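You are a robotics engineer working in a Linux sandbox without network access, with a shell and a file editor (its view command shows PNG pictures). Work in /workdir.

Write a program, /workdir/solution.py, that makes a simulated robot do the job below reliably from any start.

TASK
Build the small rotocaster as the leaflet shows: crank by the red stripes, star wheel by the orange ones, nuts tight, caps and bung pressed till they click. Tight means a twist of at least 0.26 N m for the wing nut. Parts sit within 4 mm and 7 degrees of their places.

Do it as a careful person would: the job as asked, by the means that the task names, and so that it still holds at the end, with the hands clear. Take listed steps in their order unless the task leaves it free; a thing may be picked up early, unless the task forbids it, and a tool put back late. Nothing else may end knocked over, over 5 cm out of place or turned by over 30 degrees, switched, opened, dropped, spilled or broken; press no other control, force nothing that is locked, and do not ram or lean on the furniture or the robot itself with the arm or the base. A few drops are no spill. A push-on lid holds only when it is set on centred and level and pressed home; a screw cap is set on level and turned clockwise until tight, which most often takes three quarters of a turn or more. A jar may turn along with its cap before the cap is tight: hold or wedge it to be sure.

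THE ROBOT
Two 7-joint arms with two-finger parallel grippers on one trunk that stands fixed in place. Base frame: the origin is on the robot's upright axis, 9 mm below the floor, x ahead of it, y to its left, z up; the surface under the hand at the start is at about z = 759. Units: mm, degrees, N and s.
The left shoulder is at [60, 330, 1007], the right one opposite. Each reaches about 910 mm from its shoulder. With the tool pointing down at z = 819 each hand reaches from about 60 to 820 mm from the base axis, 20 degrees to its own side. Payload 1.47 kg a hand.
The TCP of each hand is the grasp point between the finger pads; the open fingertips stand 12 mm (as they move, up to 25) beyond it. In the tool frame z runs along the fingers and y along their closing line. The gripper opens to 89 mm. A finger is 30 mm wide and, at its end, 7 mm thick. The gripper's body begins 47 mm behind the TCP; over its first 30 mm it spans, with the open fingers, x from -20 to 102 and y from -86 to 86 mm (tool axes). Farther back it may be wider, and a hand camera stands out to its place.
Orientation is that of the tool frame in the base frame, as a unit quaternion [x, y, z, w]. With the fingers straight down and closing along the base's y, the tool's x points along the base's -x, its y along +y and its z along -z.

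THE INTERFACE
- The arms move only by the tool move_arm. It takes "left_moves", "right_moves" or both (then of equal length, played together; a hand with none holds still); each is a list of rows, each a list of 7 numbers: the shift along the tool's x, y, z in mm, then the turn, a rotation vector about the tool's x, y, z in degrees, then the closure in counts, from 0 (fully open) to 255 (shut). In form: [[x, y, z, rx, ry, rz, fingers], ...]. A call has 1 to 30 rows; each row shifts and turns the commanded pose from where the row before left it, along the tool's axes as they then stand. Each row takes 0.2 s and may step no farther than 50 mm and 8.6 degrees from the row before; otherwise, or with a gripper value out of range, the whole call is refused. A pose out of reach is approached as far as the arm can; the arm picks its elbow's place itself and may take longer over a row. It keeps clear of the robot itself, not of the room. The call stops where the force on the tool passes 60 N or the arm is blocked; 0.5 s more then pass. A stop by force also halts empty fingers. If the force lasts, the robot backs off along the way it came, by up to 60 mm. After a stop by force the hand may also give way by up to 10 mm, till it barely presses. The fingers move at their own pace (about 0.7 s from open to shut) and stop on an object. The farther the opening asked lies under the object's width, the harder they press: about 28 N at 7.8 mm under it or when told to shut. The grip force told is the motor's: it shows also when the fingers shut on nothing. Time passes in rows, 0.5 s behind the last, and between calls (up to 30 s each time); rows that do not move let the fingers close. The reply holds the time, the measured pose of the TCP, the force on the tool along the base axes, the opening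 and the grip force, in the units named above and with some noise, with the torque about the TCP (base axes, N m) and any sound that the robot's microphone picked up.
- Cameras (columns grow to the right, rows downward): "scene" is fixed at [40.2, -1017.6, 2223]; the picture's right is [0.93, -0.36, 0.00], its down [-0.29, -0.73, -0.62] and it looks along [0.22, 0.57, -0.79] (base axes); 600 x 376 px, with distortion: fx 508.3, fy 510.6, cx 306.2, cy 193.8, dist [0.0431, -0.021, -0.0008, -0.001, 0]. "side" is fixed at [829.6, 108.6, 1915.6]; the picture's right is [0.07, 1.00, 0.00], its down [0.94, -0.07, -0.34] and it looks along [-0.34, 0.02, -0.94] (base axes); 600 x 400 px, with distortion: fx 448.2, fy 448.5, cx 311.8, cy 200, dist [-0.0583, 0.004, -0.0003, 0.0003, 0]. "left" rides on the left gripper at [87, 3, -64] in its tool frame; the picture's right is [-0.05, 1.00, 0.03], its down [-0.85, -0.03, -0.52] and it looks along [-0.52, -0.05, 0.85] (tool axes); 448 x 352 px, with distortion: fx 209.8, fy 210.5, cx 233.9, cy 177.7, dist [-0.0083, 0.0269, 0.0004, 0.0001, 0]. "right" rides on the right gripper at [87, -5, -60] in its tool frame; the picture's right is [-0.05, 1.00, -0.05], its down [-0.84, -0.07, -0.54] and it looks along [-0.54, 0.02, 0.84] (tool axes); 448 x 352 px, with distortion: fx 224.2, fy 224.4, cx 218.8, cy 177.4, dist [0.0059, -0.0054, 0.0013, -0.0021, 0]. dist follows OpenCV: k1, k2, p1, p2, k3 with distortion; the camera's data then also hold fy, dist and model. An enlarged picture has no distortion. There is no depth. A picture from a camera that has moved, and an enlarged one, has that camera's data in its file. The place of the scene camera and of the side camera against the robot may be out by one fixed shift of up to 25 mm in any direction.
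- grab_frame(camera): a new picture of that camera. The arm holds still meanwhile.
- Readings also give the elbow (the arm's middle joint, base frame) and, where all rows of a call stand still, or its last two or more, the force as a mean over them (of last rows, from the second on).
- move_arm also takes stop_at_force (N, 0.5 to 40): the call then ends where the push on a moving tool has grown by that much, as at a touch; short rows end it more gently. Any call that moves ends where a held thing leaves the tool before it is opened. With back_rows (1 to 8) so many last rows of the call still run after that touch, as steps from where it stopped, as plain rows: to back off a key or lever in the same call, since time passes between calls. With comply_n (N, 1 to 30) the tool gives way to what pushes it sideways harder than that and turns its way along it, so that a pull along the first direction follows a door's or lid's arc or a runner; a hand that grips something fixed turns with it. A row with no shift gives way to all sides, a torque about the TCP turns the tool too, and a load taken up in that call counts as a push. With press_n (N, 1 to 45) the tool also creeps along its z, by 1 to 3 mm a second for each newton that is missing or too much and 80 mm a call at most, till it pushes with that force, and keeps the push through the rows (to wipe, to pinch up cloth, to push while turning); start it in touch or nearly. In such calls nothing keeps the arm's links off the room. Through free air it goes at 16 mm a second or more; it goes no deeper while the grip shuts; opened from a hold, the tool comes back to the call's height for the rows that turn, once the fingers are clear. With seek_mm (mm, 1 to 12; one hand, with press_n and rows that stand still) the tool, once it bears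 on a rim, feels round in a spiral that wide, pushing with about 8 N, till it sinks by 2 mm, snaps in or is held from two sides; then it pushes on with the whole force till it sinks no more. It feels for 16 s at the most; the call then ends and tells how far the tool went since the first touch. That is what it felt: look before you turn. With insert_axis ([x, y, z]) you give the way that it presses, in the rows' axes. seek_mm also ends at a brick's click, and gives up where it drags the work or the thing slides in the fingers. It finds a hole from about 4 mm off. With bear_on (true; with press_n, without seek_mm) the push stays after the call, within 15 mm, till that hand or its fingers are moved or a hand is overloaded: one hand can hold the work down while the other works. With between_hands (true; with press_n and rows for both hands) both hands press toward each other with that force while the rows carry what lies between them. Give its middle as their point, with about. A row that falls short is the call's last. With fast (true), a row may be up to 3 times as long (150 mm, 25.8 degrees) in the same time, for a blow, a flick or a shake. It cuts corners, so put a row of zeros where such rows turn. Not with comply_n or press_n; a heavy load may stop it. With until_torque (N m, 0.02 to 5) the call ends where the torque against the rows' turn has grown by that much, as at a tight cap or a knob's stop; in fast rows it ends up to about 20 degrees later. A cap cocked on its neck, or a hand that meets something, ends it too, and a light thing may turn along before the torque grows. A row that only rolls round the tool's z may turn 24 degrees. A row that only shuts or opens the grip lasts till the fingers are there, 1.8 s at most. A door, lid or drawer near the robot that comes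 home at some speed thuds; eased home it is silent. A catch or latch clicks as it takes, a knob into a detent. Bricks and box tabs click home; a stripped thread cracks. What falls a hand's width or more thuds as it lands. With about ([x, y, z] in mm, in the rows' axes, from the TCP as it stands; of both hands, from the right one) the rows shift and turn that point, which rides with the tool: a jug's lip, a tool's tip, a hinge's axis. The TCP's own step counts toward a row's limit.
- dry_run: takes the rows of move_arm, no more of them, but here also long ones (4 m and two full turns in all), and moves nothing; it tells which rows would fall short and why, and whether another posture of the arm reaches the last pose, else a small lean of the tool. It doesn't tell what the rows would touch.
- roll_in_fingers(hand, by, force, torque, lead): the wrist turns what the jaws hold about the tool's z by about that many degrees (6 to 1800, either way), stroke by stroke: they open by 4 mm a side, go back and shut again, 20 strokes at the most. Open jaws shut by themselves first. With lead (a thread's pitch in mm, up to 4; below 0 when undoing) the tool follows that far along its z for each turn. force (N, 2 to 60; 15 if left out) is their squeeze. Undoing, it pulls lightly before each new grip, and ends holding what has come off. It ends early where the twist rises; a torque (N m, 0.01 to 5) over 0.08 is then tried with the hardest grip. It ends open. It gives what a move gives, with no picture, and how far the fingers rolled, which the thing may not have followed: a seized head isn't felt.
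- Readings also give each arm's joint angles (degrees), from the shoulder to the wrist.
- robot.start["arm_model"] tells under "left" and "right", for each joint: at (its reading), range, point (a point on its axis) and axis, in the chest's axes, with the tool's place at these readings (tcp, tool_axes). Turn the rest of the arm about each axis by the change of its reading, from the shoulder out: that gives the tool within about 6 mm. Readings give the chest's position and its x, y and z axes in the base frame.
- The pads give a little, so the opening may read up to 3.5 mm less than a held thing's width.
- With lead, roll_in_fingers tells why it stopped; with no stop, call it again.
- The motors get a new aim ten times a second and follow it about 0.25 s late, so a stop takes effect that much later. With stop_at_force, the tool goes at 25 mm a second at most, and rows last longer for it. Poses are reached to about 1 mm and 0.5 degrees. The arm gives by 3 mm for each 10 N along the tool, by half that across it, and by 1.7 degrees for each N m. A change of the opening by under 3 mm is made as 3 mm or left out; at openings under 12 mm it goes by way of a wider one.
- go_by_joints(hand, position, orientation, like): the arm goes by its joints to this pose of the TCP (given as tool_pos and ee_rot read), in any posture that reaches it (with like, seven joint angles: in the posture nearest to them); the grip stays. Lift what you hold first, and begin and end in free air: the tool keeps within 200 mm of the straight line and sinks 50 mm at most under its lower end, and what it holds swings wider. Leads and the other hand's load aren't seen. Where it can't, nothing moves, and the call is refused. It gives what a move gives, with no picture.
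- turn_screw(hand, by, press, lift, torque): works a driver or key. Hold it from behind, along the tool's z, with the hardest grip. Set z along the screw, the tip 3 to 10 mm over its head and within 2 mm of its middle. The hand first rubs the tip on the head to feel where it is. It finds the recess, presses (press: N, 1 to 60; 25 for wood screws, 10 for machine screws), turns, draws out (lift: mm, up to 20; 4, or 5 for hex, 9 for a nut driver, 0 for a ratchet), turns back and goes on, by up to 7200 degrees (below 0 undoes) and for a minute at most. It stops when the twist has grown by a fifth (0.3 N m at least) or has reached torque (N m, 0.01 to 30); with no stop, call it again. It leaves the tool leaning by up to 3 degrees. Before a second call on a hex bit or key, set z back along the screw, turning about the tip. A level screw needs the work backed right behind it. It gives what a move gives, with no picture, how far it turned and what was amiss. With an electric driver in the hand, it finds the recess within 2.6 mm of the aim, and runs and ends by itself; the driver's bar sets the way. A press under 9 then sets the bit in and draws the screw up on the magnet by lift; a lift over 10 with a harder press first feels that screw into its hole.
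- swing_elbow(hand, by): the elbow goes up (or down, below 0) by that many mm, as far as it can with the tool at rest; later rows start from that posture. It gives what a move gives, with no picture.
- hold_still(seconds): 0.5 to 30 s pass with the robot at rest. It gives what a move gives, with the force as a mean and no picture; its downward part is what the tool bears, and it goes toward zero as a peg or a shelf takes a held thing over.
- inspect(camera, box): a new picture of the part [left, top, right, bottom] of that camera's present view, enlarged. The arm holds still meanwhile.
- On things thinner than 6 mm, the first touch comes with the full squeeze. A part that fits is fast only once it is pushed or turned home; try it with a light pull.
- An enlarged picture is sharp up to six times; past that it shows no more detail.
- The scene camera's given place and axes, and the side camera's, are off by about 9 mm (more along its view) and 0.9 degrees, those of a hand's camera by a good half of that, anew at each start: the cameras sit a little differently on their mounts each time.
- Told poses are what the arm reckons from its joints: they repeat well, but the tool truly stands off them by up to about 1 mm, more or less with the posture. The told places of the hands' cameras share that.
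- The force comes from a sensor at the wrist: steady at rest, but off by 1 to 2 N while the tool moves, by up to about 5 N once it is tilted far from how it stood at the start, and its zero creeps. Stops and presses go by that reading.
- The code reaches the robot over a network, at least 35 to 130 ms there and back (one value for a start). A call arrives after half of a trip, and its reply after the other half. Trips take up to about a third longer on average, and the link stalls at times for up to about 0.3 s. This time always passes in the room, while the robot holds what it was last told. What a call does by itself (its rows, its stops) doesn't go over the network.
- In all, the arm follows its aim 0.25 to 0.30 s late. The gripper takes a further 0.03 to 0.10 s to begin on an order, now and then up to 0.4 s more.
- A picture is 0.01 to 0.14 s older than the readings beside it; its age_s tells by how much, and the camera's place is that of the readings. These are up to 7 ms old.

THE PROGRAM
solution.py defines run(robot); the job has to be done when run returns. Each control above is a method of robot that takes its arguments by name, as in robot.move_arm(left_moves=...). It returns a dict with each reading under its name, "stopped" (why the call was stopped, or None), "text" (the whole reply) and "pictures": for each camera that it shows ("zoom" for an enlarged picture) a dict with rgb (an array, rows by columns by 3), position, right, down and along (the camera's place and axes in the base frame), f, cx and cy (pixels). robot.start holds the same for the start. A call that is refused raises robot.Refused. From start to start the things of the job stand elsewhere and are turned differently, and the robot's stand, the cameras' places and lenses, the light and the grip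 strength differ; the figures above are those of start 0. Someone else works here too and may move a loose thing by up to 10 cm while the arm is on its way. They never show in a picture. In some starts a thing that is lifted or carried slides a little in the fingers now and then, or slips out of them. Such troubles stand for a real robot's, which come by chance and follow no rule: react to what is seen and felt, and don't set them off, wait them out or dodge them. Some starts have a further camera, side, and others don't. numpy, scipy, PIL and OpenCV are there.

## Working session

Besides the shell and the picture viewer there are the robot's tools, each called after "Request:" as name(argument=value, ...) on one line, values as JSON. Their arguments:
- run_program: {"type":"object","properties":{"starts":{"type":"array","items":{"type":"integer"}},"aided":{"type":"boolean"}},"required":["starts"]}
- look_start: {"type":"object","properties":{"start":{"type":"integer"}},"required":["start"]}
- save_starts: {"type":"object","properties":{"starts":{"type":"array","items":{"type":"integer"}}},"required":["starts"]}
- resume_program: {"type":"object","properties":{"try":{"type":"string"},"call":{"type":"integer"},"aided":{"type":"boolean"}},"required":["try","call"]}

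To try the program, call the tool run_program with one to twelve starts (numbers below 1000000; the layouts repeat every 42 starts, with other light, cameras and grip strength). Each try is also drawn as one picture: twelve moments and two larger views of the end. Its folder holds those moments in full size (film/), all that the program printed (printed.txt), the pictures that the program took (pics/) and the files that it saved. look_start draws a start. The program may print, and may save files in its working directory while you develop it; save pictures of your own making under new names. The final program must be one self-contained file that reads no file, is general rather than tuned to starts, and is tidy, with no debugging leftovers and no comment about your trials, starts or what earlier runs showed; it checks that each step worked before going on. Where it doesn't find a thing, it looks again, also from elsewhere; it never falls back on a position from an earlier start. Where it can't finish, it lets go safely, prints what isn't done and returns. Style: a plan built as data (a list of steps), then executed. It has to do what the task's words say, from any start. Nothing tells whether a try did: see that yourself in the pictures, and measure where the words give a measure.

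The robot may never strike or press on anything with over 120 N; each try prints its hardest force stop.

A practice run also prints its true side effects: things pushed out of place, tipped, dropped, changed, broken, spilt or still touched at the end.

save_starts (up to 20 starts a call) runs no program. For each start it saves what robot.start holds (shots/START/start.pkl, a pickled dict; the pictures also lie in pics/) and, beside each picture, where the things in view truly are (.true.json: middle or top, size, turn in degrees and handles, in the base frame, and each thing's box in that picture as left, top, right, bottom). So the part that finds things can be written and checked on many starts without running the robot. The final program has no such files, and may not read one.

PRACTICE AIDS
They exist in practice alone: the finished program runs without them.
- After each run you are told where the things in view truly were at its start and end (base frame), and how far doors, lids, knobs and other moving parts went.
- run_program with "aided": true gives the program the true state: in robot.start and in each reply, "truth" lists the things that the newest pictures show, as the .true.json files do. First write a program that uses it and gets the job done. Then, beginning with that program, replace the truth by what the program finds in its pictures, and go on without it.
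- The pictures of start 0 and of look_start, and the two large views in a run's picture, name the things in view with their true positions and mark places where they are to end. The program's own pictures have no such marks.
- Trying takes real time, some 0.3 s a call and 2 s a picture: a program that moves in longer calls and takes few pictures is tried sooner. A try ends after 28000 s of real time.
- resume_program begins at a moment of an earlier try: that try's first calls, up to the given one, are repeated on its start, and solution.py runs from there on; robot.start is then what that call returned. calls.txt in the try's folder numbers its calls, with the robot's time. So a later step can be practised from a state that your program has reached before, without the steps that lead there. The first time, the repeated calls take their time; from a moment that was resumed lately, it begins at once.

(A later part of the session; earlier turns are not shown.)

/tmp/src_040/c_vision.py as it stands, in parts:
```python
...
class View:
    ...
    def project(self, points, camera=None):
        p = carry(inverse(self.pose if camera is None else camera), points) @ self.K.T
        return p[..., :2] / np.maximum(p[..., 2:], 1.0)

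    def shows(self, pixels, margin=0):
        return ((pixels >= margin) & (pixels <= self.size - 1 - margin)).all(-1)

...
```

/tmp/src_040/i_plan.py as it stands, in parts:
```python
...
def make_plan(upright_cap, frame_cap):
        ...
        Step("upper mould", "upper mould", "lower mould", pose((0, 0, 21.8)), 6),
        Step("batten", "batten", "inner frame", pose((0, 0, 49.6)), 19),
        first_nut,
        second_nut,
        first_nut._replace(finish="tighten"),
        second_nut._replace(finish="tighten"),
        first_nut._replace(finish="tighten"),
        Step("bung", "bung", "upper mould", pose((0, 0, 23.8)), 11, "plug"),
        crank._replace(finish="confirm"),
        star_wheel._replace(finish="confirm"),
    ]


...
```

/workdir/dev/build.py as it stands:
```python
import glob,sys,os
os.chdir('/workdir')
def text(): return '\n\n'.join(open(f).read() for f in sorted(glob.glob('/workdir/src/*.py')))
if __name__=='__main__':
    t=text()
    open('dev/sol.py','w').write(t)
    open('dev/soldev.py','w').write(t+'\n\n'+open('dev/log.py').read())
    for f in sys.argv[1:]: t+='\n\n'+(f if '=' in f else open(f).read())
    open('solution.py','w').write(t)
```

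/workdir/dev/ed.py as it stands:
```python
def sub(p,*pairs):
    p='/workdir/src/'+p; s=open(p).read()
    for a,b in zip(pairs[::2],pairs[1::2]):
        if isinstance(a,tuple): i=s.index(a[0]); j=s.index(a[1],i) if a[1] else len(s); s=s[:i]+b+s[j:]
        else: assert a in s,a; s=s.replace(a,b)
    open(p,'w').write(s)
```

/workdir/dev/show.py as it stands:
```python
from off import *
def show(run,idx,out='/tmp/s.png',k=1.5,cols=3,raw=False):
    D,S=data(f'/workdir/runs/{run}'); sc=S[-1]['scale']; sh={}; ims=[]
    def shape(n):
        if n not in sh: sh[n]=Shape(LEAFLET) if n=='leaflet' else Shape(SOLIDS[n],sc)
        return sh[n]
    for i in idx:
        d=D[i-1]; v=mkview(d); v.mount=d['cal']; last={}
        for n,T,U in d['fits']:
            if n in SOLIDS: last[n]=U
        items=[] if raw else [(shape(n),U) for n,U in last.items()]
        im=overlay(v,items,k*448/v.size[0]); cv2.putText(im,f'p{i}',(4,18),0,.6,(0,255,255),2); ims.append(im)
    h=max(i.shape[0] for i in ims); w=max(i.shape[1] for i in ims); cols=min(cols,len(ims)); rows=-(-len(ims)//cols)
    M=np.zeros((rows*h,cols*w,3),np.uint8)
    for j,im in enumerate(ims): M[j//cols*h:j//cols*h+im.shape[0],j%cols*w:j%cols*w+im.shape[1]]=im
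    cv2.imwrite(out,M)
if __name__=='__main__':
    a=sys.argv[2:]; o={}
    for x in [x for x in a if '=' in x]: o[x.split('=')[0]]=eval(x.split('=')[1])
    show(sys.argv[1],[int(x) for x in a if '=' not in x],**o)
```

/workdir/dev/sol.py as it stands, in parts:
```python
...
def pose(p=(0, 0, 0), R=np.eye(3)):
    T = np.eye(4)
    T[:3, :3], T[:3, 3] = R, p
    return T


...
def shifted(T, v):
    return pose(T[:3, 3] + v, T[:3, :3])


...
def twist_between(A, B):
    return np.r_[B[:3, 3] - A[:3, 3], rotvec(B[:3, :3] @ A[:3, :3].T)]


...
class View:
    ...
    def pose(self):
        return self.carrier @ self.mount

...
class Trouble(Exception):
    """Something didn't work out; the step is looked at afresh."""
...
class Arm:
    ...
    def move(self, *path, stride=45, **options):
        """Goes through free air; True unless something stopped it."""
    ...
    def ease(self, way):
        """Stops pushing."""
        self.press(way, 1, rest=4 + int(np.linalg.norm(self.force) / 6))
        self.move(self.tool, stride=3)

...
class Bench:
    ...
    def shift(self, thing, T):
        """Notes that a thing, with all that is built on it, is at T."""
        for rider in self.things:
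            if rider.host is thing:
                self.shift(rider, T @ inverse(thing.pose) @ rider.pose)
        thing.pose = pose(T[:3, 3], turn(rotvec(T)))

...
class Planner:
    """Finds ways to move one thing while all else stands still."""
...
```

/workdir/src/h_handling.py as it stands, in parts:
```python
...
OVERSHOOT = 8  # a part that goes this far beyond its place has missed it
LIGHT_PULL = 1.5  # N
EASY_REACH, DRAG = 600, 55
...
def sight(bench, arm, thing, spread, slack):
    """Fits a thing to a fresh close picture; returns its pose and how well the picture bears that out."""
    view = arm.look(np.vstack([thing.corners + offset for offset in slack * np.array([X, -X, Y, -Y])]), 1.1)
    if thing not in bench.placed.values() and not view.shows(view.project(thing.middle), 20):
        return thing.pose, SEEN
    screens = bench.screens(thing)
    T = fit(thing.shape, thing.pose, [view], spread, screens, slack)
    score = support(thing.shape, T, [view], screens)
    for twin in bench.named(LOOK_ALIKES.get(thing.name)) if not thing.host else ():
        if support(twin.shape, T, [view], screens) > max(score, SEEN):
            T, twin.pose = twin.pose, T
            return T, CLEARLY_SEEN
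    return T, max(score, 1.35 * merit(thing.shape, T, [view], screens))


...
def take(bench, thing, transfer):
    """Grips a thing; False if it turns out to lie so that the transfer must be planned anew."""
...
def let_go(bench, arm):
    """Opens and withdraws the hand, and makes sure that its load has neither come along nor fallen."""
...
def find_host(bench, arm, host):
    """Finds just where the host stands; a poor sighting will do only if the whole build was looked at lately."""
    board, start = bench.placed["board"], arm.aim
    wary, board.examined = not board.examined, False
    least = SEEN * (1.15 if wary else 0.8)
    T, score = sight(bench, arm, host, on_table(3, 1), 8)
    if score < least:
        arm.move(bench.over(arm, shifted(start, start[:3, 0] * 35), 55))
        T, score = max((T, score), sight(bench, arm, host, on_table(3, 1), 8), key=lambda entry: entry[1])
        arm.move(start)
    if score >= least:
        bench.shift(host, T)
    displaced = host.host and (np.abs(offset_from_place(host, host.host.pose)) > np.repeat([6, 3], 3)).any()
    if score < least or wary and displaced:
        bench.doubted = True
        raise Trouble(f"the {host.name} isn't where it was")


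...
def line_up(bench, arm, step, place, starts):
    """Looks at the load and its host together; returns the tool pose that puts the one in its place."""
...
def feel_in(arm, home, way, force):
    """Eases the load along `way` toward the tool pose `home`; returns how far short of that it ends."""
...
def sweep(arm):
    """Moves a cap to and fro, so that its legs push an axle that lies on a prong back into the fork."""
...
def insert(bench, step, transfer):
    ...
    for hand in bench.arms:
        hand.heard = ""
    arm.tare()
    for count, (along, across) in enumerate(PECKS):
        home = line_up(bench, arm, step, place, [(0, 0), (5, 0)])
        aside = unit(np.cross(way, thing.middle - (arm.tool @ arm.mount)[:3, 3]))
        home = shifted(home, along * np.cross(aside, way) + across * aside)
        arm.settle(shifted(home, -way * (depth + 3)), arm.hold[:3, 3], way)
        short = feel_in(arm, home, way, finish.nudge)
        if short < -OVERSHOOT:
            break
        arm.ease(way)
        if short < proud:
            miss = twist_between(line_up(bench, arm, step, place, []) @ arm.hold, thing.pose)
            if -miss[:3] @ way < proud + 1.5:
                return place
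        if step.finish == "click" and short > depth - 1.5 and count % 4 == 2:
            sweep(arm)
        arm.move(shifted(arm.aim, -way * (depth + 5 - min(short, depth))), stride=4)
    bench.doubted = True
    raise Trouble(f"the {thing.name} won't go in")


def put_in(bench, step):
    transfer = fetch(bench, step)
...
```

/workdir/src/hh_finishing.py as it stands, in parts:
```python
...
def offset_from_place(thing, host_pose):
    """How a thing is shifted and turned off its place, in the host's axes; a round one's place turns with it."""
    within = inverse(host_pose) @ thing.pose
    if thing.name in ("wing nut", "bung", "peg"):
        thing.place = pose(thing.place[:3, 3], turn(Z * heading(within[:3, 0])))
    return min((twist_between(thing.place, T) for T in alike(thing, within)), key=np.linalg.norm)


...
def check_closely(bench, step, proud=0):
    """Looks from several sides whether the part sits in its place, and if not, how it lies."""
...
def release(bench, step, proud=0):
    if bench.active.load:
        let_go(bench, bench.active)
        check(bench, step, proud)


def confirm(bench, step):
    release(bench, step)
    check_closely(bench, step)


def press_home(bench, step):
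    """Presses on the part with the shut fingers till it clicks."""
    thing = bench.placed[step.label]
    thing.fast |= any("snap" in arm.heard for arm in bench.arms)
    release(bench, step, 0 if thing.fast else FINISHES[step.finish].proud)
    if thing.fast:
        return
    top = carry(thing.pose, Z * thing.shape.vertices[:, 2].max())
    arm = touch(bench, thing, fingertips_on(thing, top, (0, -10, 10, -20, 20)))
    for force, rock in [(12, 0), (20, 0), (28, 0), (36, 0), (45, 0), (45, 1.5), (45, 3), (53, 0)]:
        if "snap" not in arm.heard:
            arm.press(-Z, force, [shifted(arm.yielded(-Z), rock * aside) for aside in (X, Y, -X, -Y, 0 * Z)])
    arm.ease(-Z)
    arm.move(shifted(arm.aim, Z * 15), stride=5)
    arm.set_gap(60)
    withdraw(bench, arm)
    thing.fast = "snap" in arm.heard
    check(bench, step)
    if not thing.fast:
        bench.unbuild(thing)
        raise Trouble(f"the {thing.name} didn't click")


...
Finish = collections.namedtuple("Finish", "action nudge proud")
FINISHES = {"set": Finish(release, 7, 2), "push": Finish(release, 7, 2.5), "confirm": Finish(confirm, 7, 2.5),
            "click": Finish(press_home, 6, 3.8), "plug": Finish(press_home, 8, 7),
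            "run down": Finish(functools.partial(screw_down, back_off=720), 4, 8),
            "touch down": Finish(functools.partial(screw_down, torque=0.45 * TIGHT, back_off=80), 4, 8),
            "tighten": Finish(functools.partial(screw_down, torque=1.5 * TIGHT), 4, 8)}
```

```bash
cd /workdir/dev; cat > e.py <<'E'
from ed import sub
sub('h_handling.py',
("        short = feel_in(arm, home, way, finish.nudge)\n","    bench.doubted = True\n    raise Trouble(f\"the {thing.name} won't"),'''        short = feel_in(arm, home, way, finish.nudge)
        if step.way[2] == 0 and short < -AXLE_PLAY and arm.force @ way < -2:
            board, slid, short = bench.placed["board"], -way * (short + AXLE_PLAY), -AXLE_PLAY
            bench.shift(board, shifted(board.pose, slid))
        if short > -OVERSHOOT:
            arm.ease(way)
        if -OVERSHOOT < short < proud:
            miss = twist_between(line_up(bench, arm, step, place, []) @ arm.hold, thing.pose)
            if -miss[:3] @ way < proud + 1.5:
                return place
        if step.finish == "click" and short > depth - 1.5 and count % 4 == 2:
            sweep(arm)
        arm.move(shifted(arm.aim, -way * (depth + 8 - min(short, depth))), stride=4)
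        if short < -OVERSHOOT:
            break
''',
"LIGHT_PULL = 1.5","AXLE_PLAY = 5  # a part that is pushed farther than this beyond its place on an axle slides the whole board\nLIGHT_PULL = 1.5")
sub('hh_finishing.py',
("def confirm(","def press_home("),'''def reseat(bench, step):
    """Pushes a part home again if it has crept along its axle."""
    thing = bench.placed[step.label]
    release(bench, step)
    for _ in range(3):
        check_closely(bench, step, OVERSHOOT)
        crept, way = -offset_from_place(thing, thing.host.pose)[:3] @ step.way, thing.host.pose[:3, :3] @ step.way
        if crept < FINISHES[step.finish].proud:
            return
        transfer = Planner(bench, thing).transfer([thing.pose], [thing.pose])
        if transfer and take(bench, thing, transfer):
            feel_in(transfer.arm, shifted(transfer.arm.tool, way * crept), way, FINISHES[step.finish].nudge)
            transfer.arm.ease(way)
            let_go(bench, transfer.arm)
            find_host(bench, transfer.arm, thing.host)
    raise Trouble(f"the {thing.name} doesn't stay on its axle")


''',
'"push": Finish(release, 7, 2.5), "confirm": Finish(confirm, 7, 2.5),','"push": Finish(release, 6, 2.5), "reseat": Finish(reseat, 5, 2.6),')
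sub('i_plan.py','finish="confirm"','finish="reseat"')
E
python3 e.py; cd ..; dev/lg.sh 042_start135 316 340 | cut -c1-150 | grep -v "go_b\|{p1}\|cand" | head -8;  dev/lg.sh 042_start136 540 600 | cut -c1-150 | grep -v "go_b\|{p1}\|cand" | head -30; dev/lg.sh 042_start142 520 570 | cut -c1-150 | grep -v "go_b\|{p1}\|cand" | head -30
```

```text
[c318 p73] hand blue cap [.1 -.2 -.5] [-. -2.2 .2] sup .84
[c319 p74] sight upright [. . -.] [. . .] sup .0
[c321 p75] sight upright [. . -.] [. . .] sup .0
[c322 p75] PRINT red-side uprights cap: the upright isnt where it was
[c324 p75] set_down [360. -20. 769.]
[c326 p76] hand blue cap [-. -. -.] [. -.1 -.] sup .79
[c329 p76] l {saf: 2.5} TOUCH [360.2 -42. 784.4] F [-.6 -1.8 1.7] M [-.03 -.05 -.08] g 40.5
[c334 p76] (state)
[c542 p102] hand blue cap [-.2 -.4 -.1] [.1 -.2 .] sup .85
[c543 p103] sight outer frame [-.7 .2 .4] [-.1 . -.2] sup .82
[c547 p104] hand blue cap [.6 .3 -.5] [-. -.3 -.] sup .86
[c547 p104] host outer frame [-.5 -.2 -.1] [-. . -.1] sup .86
[c552 p104] r {saf: 3} TOUCH [462.1 156.6 905.6] F [-.1 -.3 1.3] M [.05 -.01 .] g 37.2
[c553 p104] r {p6} [462.3 156.7 905.5] F [-1.1 -1.1 6.5] M [-.12 -.06 -.03] g 37.2
[c553 p104] SHORT 2.35
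[c556 p105] hand blue cap [-.4 .2 .3] [-. .2 -.] sup .88
[c556 p105] host outer frame [.2 -.1 -.8] [.1 .1 .] sup .81
[c556 p105] (state)
[c562 p106] host outer frame [. .5 .3] [-.1 -.1 -.] sup .83
[c562 p106] CHECK 1 False [-1. -3.2 2.6 -7.3 .5 -.5]
[c571 p109] host outer frame [-.5 .3 .3] [. . .] sup .95
[c571 p109] CHECK 3 False [-.5 -4.9 1.4 -7.8 .2 -.]
[c571 p109] examine blue cap .78 [473. 135. 888.4] [-. -.14 .99]
[c571 p109] host outer frame [-.5 .3 .3] [. . .] sup .95
[c571 p109] CHECK 3 False [-.5 -4.9 1.4 -7.8 .2 -.]
[c571 p109] PRINT plain-side frame cap: the blue cap doesnt sit in its place
[c573 p109] (state)
[c579 p112] take blue cap left 1.62 [8, 0] w 36.77 [473. 135. 888.]
[c582 p113] sight blue cap [-.5 -.5 -.1] [. . -.1] sup .86
[c589 p113] DRAW fast False
[c593 p114] hand blue cap [-. -.3 1.4] [-. -.1 .] sup .87
[c594 p115] sight outer frame [-2. -.3 -.] [. . -.1] sup .81
[c598 p116] hand blue cap [-.8 . 1.] [-.1 .5 .] sup .82
[c598 p116] host outer frame [-.6 -.1 .4] [. -. -.1] sup .93
[c524 p102] host outer frame [-1. -.1 .1] [-. .1 .1] sup .83
[c524 p102] CHECK 3 True [-.4 -2.9 1.4 -3.9 -.4 .6]
[c531 p102] l {saf: 4} TOUCH [497.5 185.6 943.9] F [-.9 -.8 1.] M [.14 -.1 -.01] g .0
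[c532 p102] l {p12} [498. 185.2 943.8] F [-3.2 .8 11.9] M [.07 .09 -.01] g .0
[c533 p102] l {p20} [498.2 185.3 943.6] F [-5.4 .7 20.7] M [. .14 -.03] g .0
[c534 p102] l {p28} [498.3 185.2 943.5] F [-6.5 1.4 29.5] M [.02 .12 -.03] g .0
[c535 p102] l {p36} [498.9 185.2 943.4] F [-8. 2.3 36.9] M [.01 .16 -.04] g .0
[c536 p102] l {p45} [498.8 185.2 943.3] F [-7.1 2.2 46.1] M [-.11 .2 -.04] g .0
[c537 p102] l {p45} [498.7 185.1 943.3] F [-2.8 1.1 43.5] M [-.11 . .] g .0
[c538 p102] l {p45} [498.8 185.3 943.3] F [-2.9 -.2 44.7] M [-.08 .05 -.01] g .0
[c539 p102] l {p45} [498.6 185.3 943.3] F [-.9 -.8 44.] M [-.12 -.04 .] g .0
[c546 p103] host outer frame [-1.8 -1.7 .3] [. . .1] sup .83
[c546 p103] CHECK 1 True [-.2 -.5 2.7 2.4 -.3 .1]
[c546 p103] PRINT plain-side frame cap: the blue cap didnt click
[c548 p103] (state)
[c548 p103] take blue cap left .29 [0, 0] w 40.01 [498. 188. 907.]
[c551 p104] sight blue cap [-.8 2.5 .] [. -. .3] sup .62
[c559 p104] DRAW fast False
[c563 p105] hand blue cap [.7 -.2 -.6] [-.3 5.8 .3] sup .89
[c564 p106] sight outer frame [1.1 -2.5 .] [. . -.] sup .81
[c568 p107] hand blue cap [-.3 -. .1] [-. -. .] sup .88
[c568 p107] host outer frame [-.4 .4 .1] [. . -.] sup .78
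```

```bash
cd /workdir; python3 dev/build.py dev/log.py "_LIMIT=12000"; cd dev; python3 show.py 042_start135 73 74 75 k=1 cols=3; sed -n '/^def fit(/,/^def exposure/p' ../src/c_vision.py | head -80
```

```text
def fit(shape, T, views, spread, screens=(), slack=0.0, axes=np.eye(3), pivot=None):
    """The pose near T at which the shape's edges lie best on those in the pictures.

    spread tells how far it may be shifted along the axes and turned about them round the pivot;
    slack, in mm, how far to search for edges that may be more than a millimetre off.
    """
    frame = pose(carry(T, shape.middle) if pivot is None else pivot, axes)
    within, spread = inverse(frame) @ T, np.array(spread, float)
    views = [view for view in views if view.shows(view.project(carry(T, shape.skin))).any()]
    x = rough_step(shape, T, views, frame, spread, screens, slack) if slack else np.zeros(6)
    for reach in (1.5 + slack / 10, 1 + slack / 30, 0.6, None):
        moved = frame @ nudged(np.eye(4), x * spread)
        T = moved @ within
        if reach is None or not views:
            return T
        rows = []
        for view in views:
            pixels, normals, motion = edge_motions(view, shape, T, moved, screens, 400)
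            grain = view.grain(carry(T, shape.middle))
            noise, pixel_reach = np.hypot(0.35, 0.15 / grain), np.clip(reach / grain, 2, 20)
            offsets, contrast = find_edges(view, pixels, normals, pixel_reach)
            weights = np.clip((contrast - 2) / 10, 0, 1) * min(1, 40 / (len(pixels) + 1)) / noise ** 2
            rows.append(np.c_[motion * spread, offsets, weights, np.tile([2 * noise, pixel_reach], (len(pixels), 1))])
        J, (offsets, weights, finest, widest) = np.vstack(rows)[:, :6], np.vstack(rows)[:, 6:].T
        step = np.zeros(6)
        for k in range(1, 9):
            w = weights / (1 + ((J @ step - offsets) / np.maximum(finest, widest / k)) ** 2) ** 2
            step = np.linalg.solve(J.T @ (J * w[:, None]) + np.eye(6), J.T @ (w * offsets) - x)
        x = x + step


def on_table(slack, turning=5):
    """The spread of a thing that may have been pushed about, but lies as it lay."""
    return [slack, slack, 0.001, 0.001, 0.001, turning]


def support(shape, T, views, screens=()):
    """The share of the shape's visible edges that the pictures do show; all directions count alike."""
    borne, total = 0.0, 3.0
    for view in views:
        _, pixels, normals, outline = visible_edges(view, shape, T, screens, 400)
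        tolerance = np.hypot(0.9, 0.4 / view.grain(carry(T, shape.middle)))
        offsets, contrast = find_edges(view, pixels, normals, 2 * tolerance)
        crowding = ((normals @ normals.T) ** 4).mean(1) if len(pixels) else 1
        weights = np.where(outline, 0.5, 0.25) / np.maximum(crowding, 0.12)
        borne += weights @ (np.clip((contrast - 1) / 3, 0, 1) / (1 + (offsets / tolerance) ** 4))
        total += weights.sum()
    return borne / total
```

View /tmp/s.png

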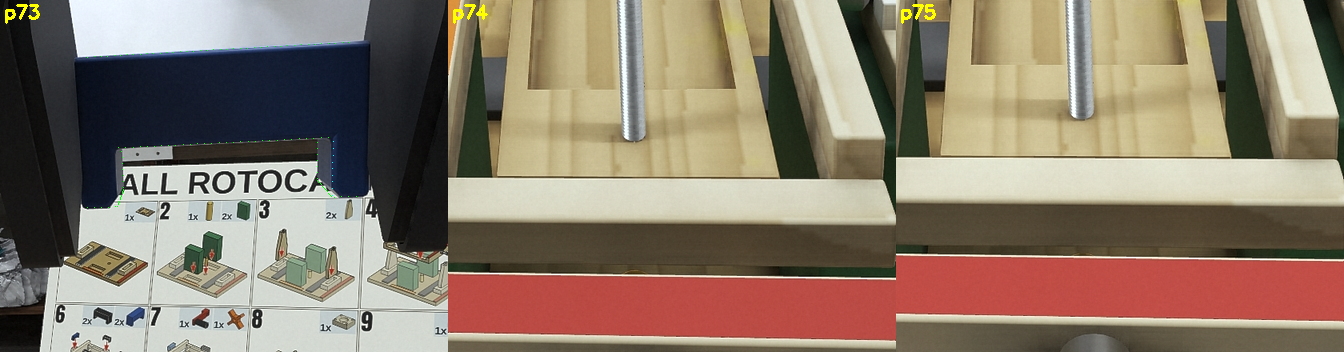

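```bash
cd /workdir/dev; cat > e.py <<'E'
from ed import sub
sub('h_handling.py',
'''    if thing not in bench.placed.values() and not view.shows(view.project(thing.middle), 20):
''','''    marks = thing.corners if thing in bench.placed.values() else [thing.middle]
    if not view.shows(view.project(marks), 20).any():
''')
E
python3 e.py; cd ..; grep -n "def project" -A8 src/c_vision.py; grep -n "def shows" -A4 src/c_vision.py; grep "STATE star wheel" runs/040_start67/log.txt
```

```text
37:    def project(self, points, camera=None):
38-        p = carry(inverse(self.pose if camera is None else camera), points) @ self.K.T
39-        return p[..., :2] / np.maximum(p[..., 2:], 1.0)
40-
41-    def shows(self, pixels, margin=0):
42-        return ((pixels >= margin) & (pixels <= self.size - 1 - margin)).all(-1)
43-
44-    def rays(self, pixels):
45-        pixels = np.asarray(pixels, float)
41:    def shows(self, pixels, margin=0):
42-        return ((pixels >= margin) & (pixels <= self.size - 1 - margin)).all(-1)
43-
44-    def rays(self, pixels):
45-        pixels = np.asarray(pixels, float)
[1247s c617 p120] == STATE star wheel
[2553s c1112 p179] == STATE star wheel
```

```bash
cd /workdir; python3 dev/build.py dev/log.py "_LIMIT=3000" "RESUME=('040_start67',1112)"; sed -n '/def _thaw/,$p' dev/log.py | head -50
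```

```text
def _thaw(s,fresh):
    import io,zlib; b=_U(io.BytesIO(zlib.decompress(s['bench']))).load()
    b.__dict__={**fresh.__dict__,**b.__dict__}
    for t in b.things:
        t.shape=b.shape(t.name); t.__dict__={**Thing(t.name,t.shape,t.pose).__dict__,**t.__dict__}
    for a,o in zip(b.arms,fresh.arms): a.robot,a.lens=o.robot,o.lens; a.__dict__={**o.__dict__,**a.__dict__}
    return b
_run=run; _init=Bench.__init__
def _init2(self,robot):
    _init(self,robot); _B[0]=self
    if RESUME:
        s=[s for s in pickle.load(open(f'/workdir/runs/{RESUME[0]}/states.pkl','rb')) if s['call']==RESUME[1]][-1]
        self.__dict__=_thaw(s,self).__dict__; _N[0]=s['call']; _AT[0]=s['step']
Bench.__init__=_init2
RESUME=UNTIL=None; _LIMIT=3000
def run(robot):
    start=pickle.load(open(f'/workdir/runs/{RESUME[0]}/start.pkl','rb')) if RESUME else robot.start
    pickle.dump(dict(start),open('start.pkl','wb'))
    try: _run(_Robot(robot,start))
    except Exception: _log(_tb.format_exc()); print(_tb.format_exc()[-120:])
    finally:
        _state(_B[0],'end'); pickle.dump((_V,_S),open('data.pkl','wb')); pickle.dump(_S,open('states.pkl','wb')); print('real',round(_t.time()-_T0),'cpu',round(_t.process_time()),'pics',len(_V))
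```

```bash
cd /workdir; grep -n "_AT" dev/log.py
```

```text
90:    if RESUME and i<_AT[0]: return True
92:    _AT[0]=i; _state(b,step.label); return f(b,step)
117:_B=[None]; _AT=[0]; _CO=[0]
128:    _S.append(dict(label=label,step=_AT[0],bench=zlib.compress(f.getvalue(),1),scale=b.scale,table=b.table,call=_N[0],pic=len(_V)))
142:        self.__dict__=_thaw(s,self).__dict__; _N[0]=s['call']; _AT[0]=s['step']
```

Request:
resume_program(try="040_start67", call=1112)

```text
start 67: the program ran to its end; ended at 1849 s after 34 calls; force stops 1, the hardest at 71 N; side effects: none; picture: runs/043_start67/film.png
truly, at the start (base frame, mm): caster base board middle [522.0, 11.0, 780.0], turned 88.0 degrees; upright middle [714.0, -223.0, 838.0], turned -176.0 degrees; frame rest middle [579.0, 487.0, 818.0], turned -52.0 degrees; upright middle [718.0, -283.0, 838.0], turned -176.0 degrees; frame rest middle [606.0, 331.0, 818.0], turned 102.0 degrees; striker peg middle [245.0, -409.0, 782.0], turned 120.0 degrees; outer frame middle [753.0, 407.0, 773.0], turned 98.0 degrees; inner frame middle [410.0, 377.0, 793.0], turned -177.0 degrees; star wheel middle [834.0, -394.0, 766.0], turned 82.0 degrees; crank middle [308.0, -35.0, 768.0], turned 143.0 degrees; lower mould half middle [291.0, -289.0, 772.0], turned 103.0 degrees; upper mould half middle [401.0, -383.0, 770.0], turned -44.0 degrees; clamp batten middle [439.0, -238.0, 764.0], turned -102.0 degrees; black bearing cap middle [484.0, -324.0, 766.0], turned -47.0 degrees; black bearing cap middle [350.0, -155.0, 766.0], turned 95.0 degrees; blue bearing cap middle [557.0, -345.0, 769.0], turned -59.0 degrees
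truly, at the end (base frame, mm): caster base board middle [522.0, 11.0, 780.0], turned 88.0 degrees; upright middle [517.0, -119.0, 839.0], turned 178.0 degrees; frame rest middle [591.0, 9.0, 827.0], turned -92.0 degrees; upright middle [527.0, 142.0, 839.0], turned 178.0 degrees; frame rest middle [454.0, 15.0, 827.0], turned 88.0 degrees; striker peg middle [523.0, 34.0, 789.0], turned -173.0 degrees; outer frame middle [522.0, 23.0, 901.0], turned 88.0 degrees; inner frame middle [531.0, 12.0, 922.0], turned 88.0 degrees; star wheel middle [620.0, 8.0, 905.0], turned -45.0 degrees; crank middle [555.0, 182.0, 903.0], turned 88.0 degrees; lower mould half middle [520.0, 12.0, 907.0], turned -92.0 degrees; upper mould half middle [520.0, 12.0, 926.0], turned -92.0 degrees; clamp batten middle [520.0, 13.0, 942.0], turned 88.0 degrees; black bearing cap middle [517.0, -119.0, 913.0], turned 178.0 degrees; black bearing cap middle [527.0, 142.0, 913.0], turned -2.0 degrees; blue bearing cap middle [600.0, 9.0, 913.0], turned -93.0 degrees
c1146 The rotocaster is built.
c1146 real 1946 cpu 5 pics 8
```

```bash
cd /workdir; grep -v "go_b\|cand" runs/043_start67/log.txt | sed 's/stopped in row.*now li/TOUCH/' | cut -c1-190 | head -24
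```

```text
[1902s c1112 p0] == STATE star wheel
[1910s c1118 p3]    host inner frame [-1.  -0.8 -0.5] [-0.  -0.1 -0.2] sup 0.81
[1910s c1118 p3]   CHECK 3 True [ 0.2 -4.3 -0.6 -0.2 -0.2  0.1]
[1910s c1118 p3]  take star wheel left 1.33 [8, 8] w 42.58 [624.   7. 905.]
[1912s c1121 p4]    sight star wheel [ 1.1 -1.   0.1] [-0.  -0.   0.1] sup 0.82
[1924s c1128 p4]    move l {'press_n': 5.414015127171393} ->   [624.2   7.9 911.6] F [ 5.1 -0.2 -0.1] M [ 0.12  0.   -0.02] g 43.2
[1924s c1128 p4]   SHORT -3.98
[1928s c1129 p4]    move l {'press_n': 1.4140151271713932} ->   [625.1   7.5 911. ] F [ 2.2 -0.6  0. ] M [ 0.07  0.02 -0.01] g 43.2
[1936s c1136 p5]    sight inner frame [-1.  -0.8 -0.1] [ 0.  -0.  -0.2] sup 0.78
[1943s c1143 p8]    host inner frame [ 0.3 -0.3 -0.1] [-0.1 -0.  -0.2] sup 0.92
[1943s c1143 p8]   CHECK 3 True [-0.3 -1.2 -0.2 -0.1 -0.2 -0. ]
[1944s c1145 p8]   (state)
[1946s c1146 p8] PRINT The rotocaster is built.
[1946s c1146 p8] == STATE end
[1946s c1146 p8] PRINT real 1946 cpu 5 pics 8
```

```bash
cd /workdir; python3 dev/build.py dev/log.py "_LIMIT=12000"; rm -rf /tmp/src_044; cp -r src /tmp/src_044; df -h /workdir | tail -1
```

```text
/dev/vda        252G   14G   68G  18% /
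```

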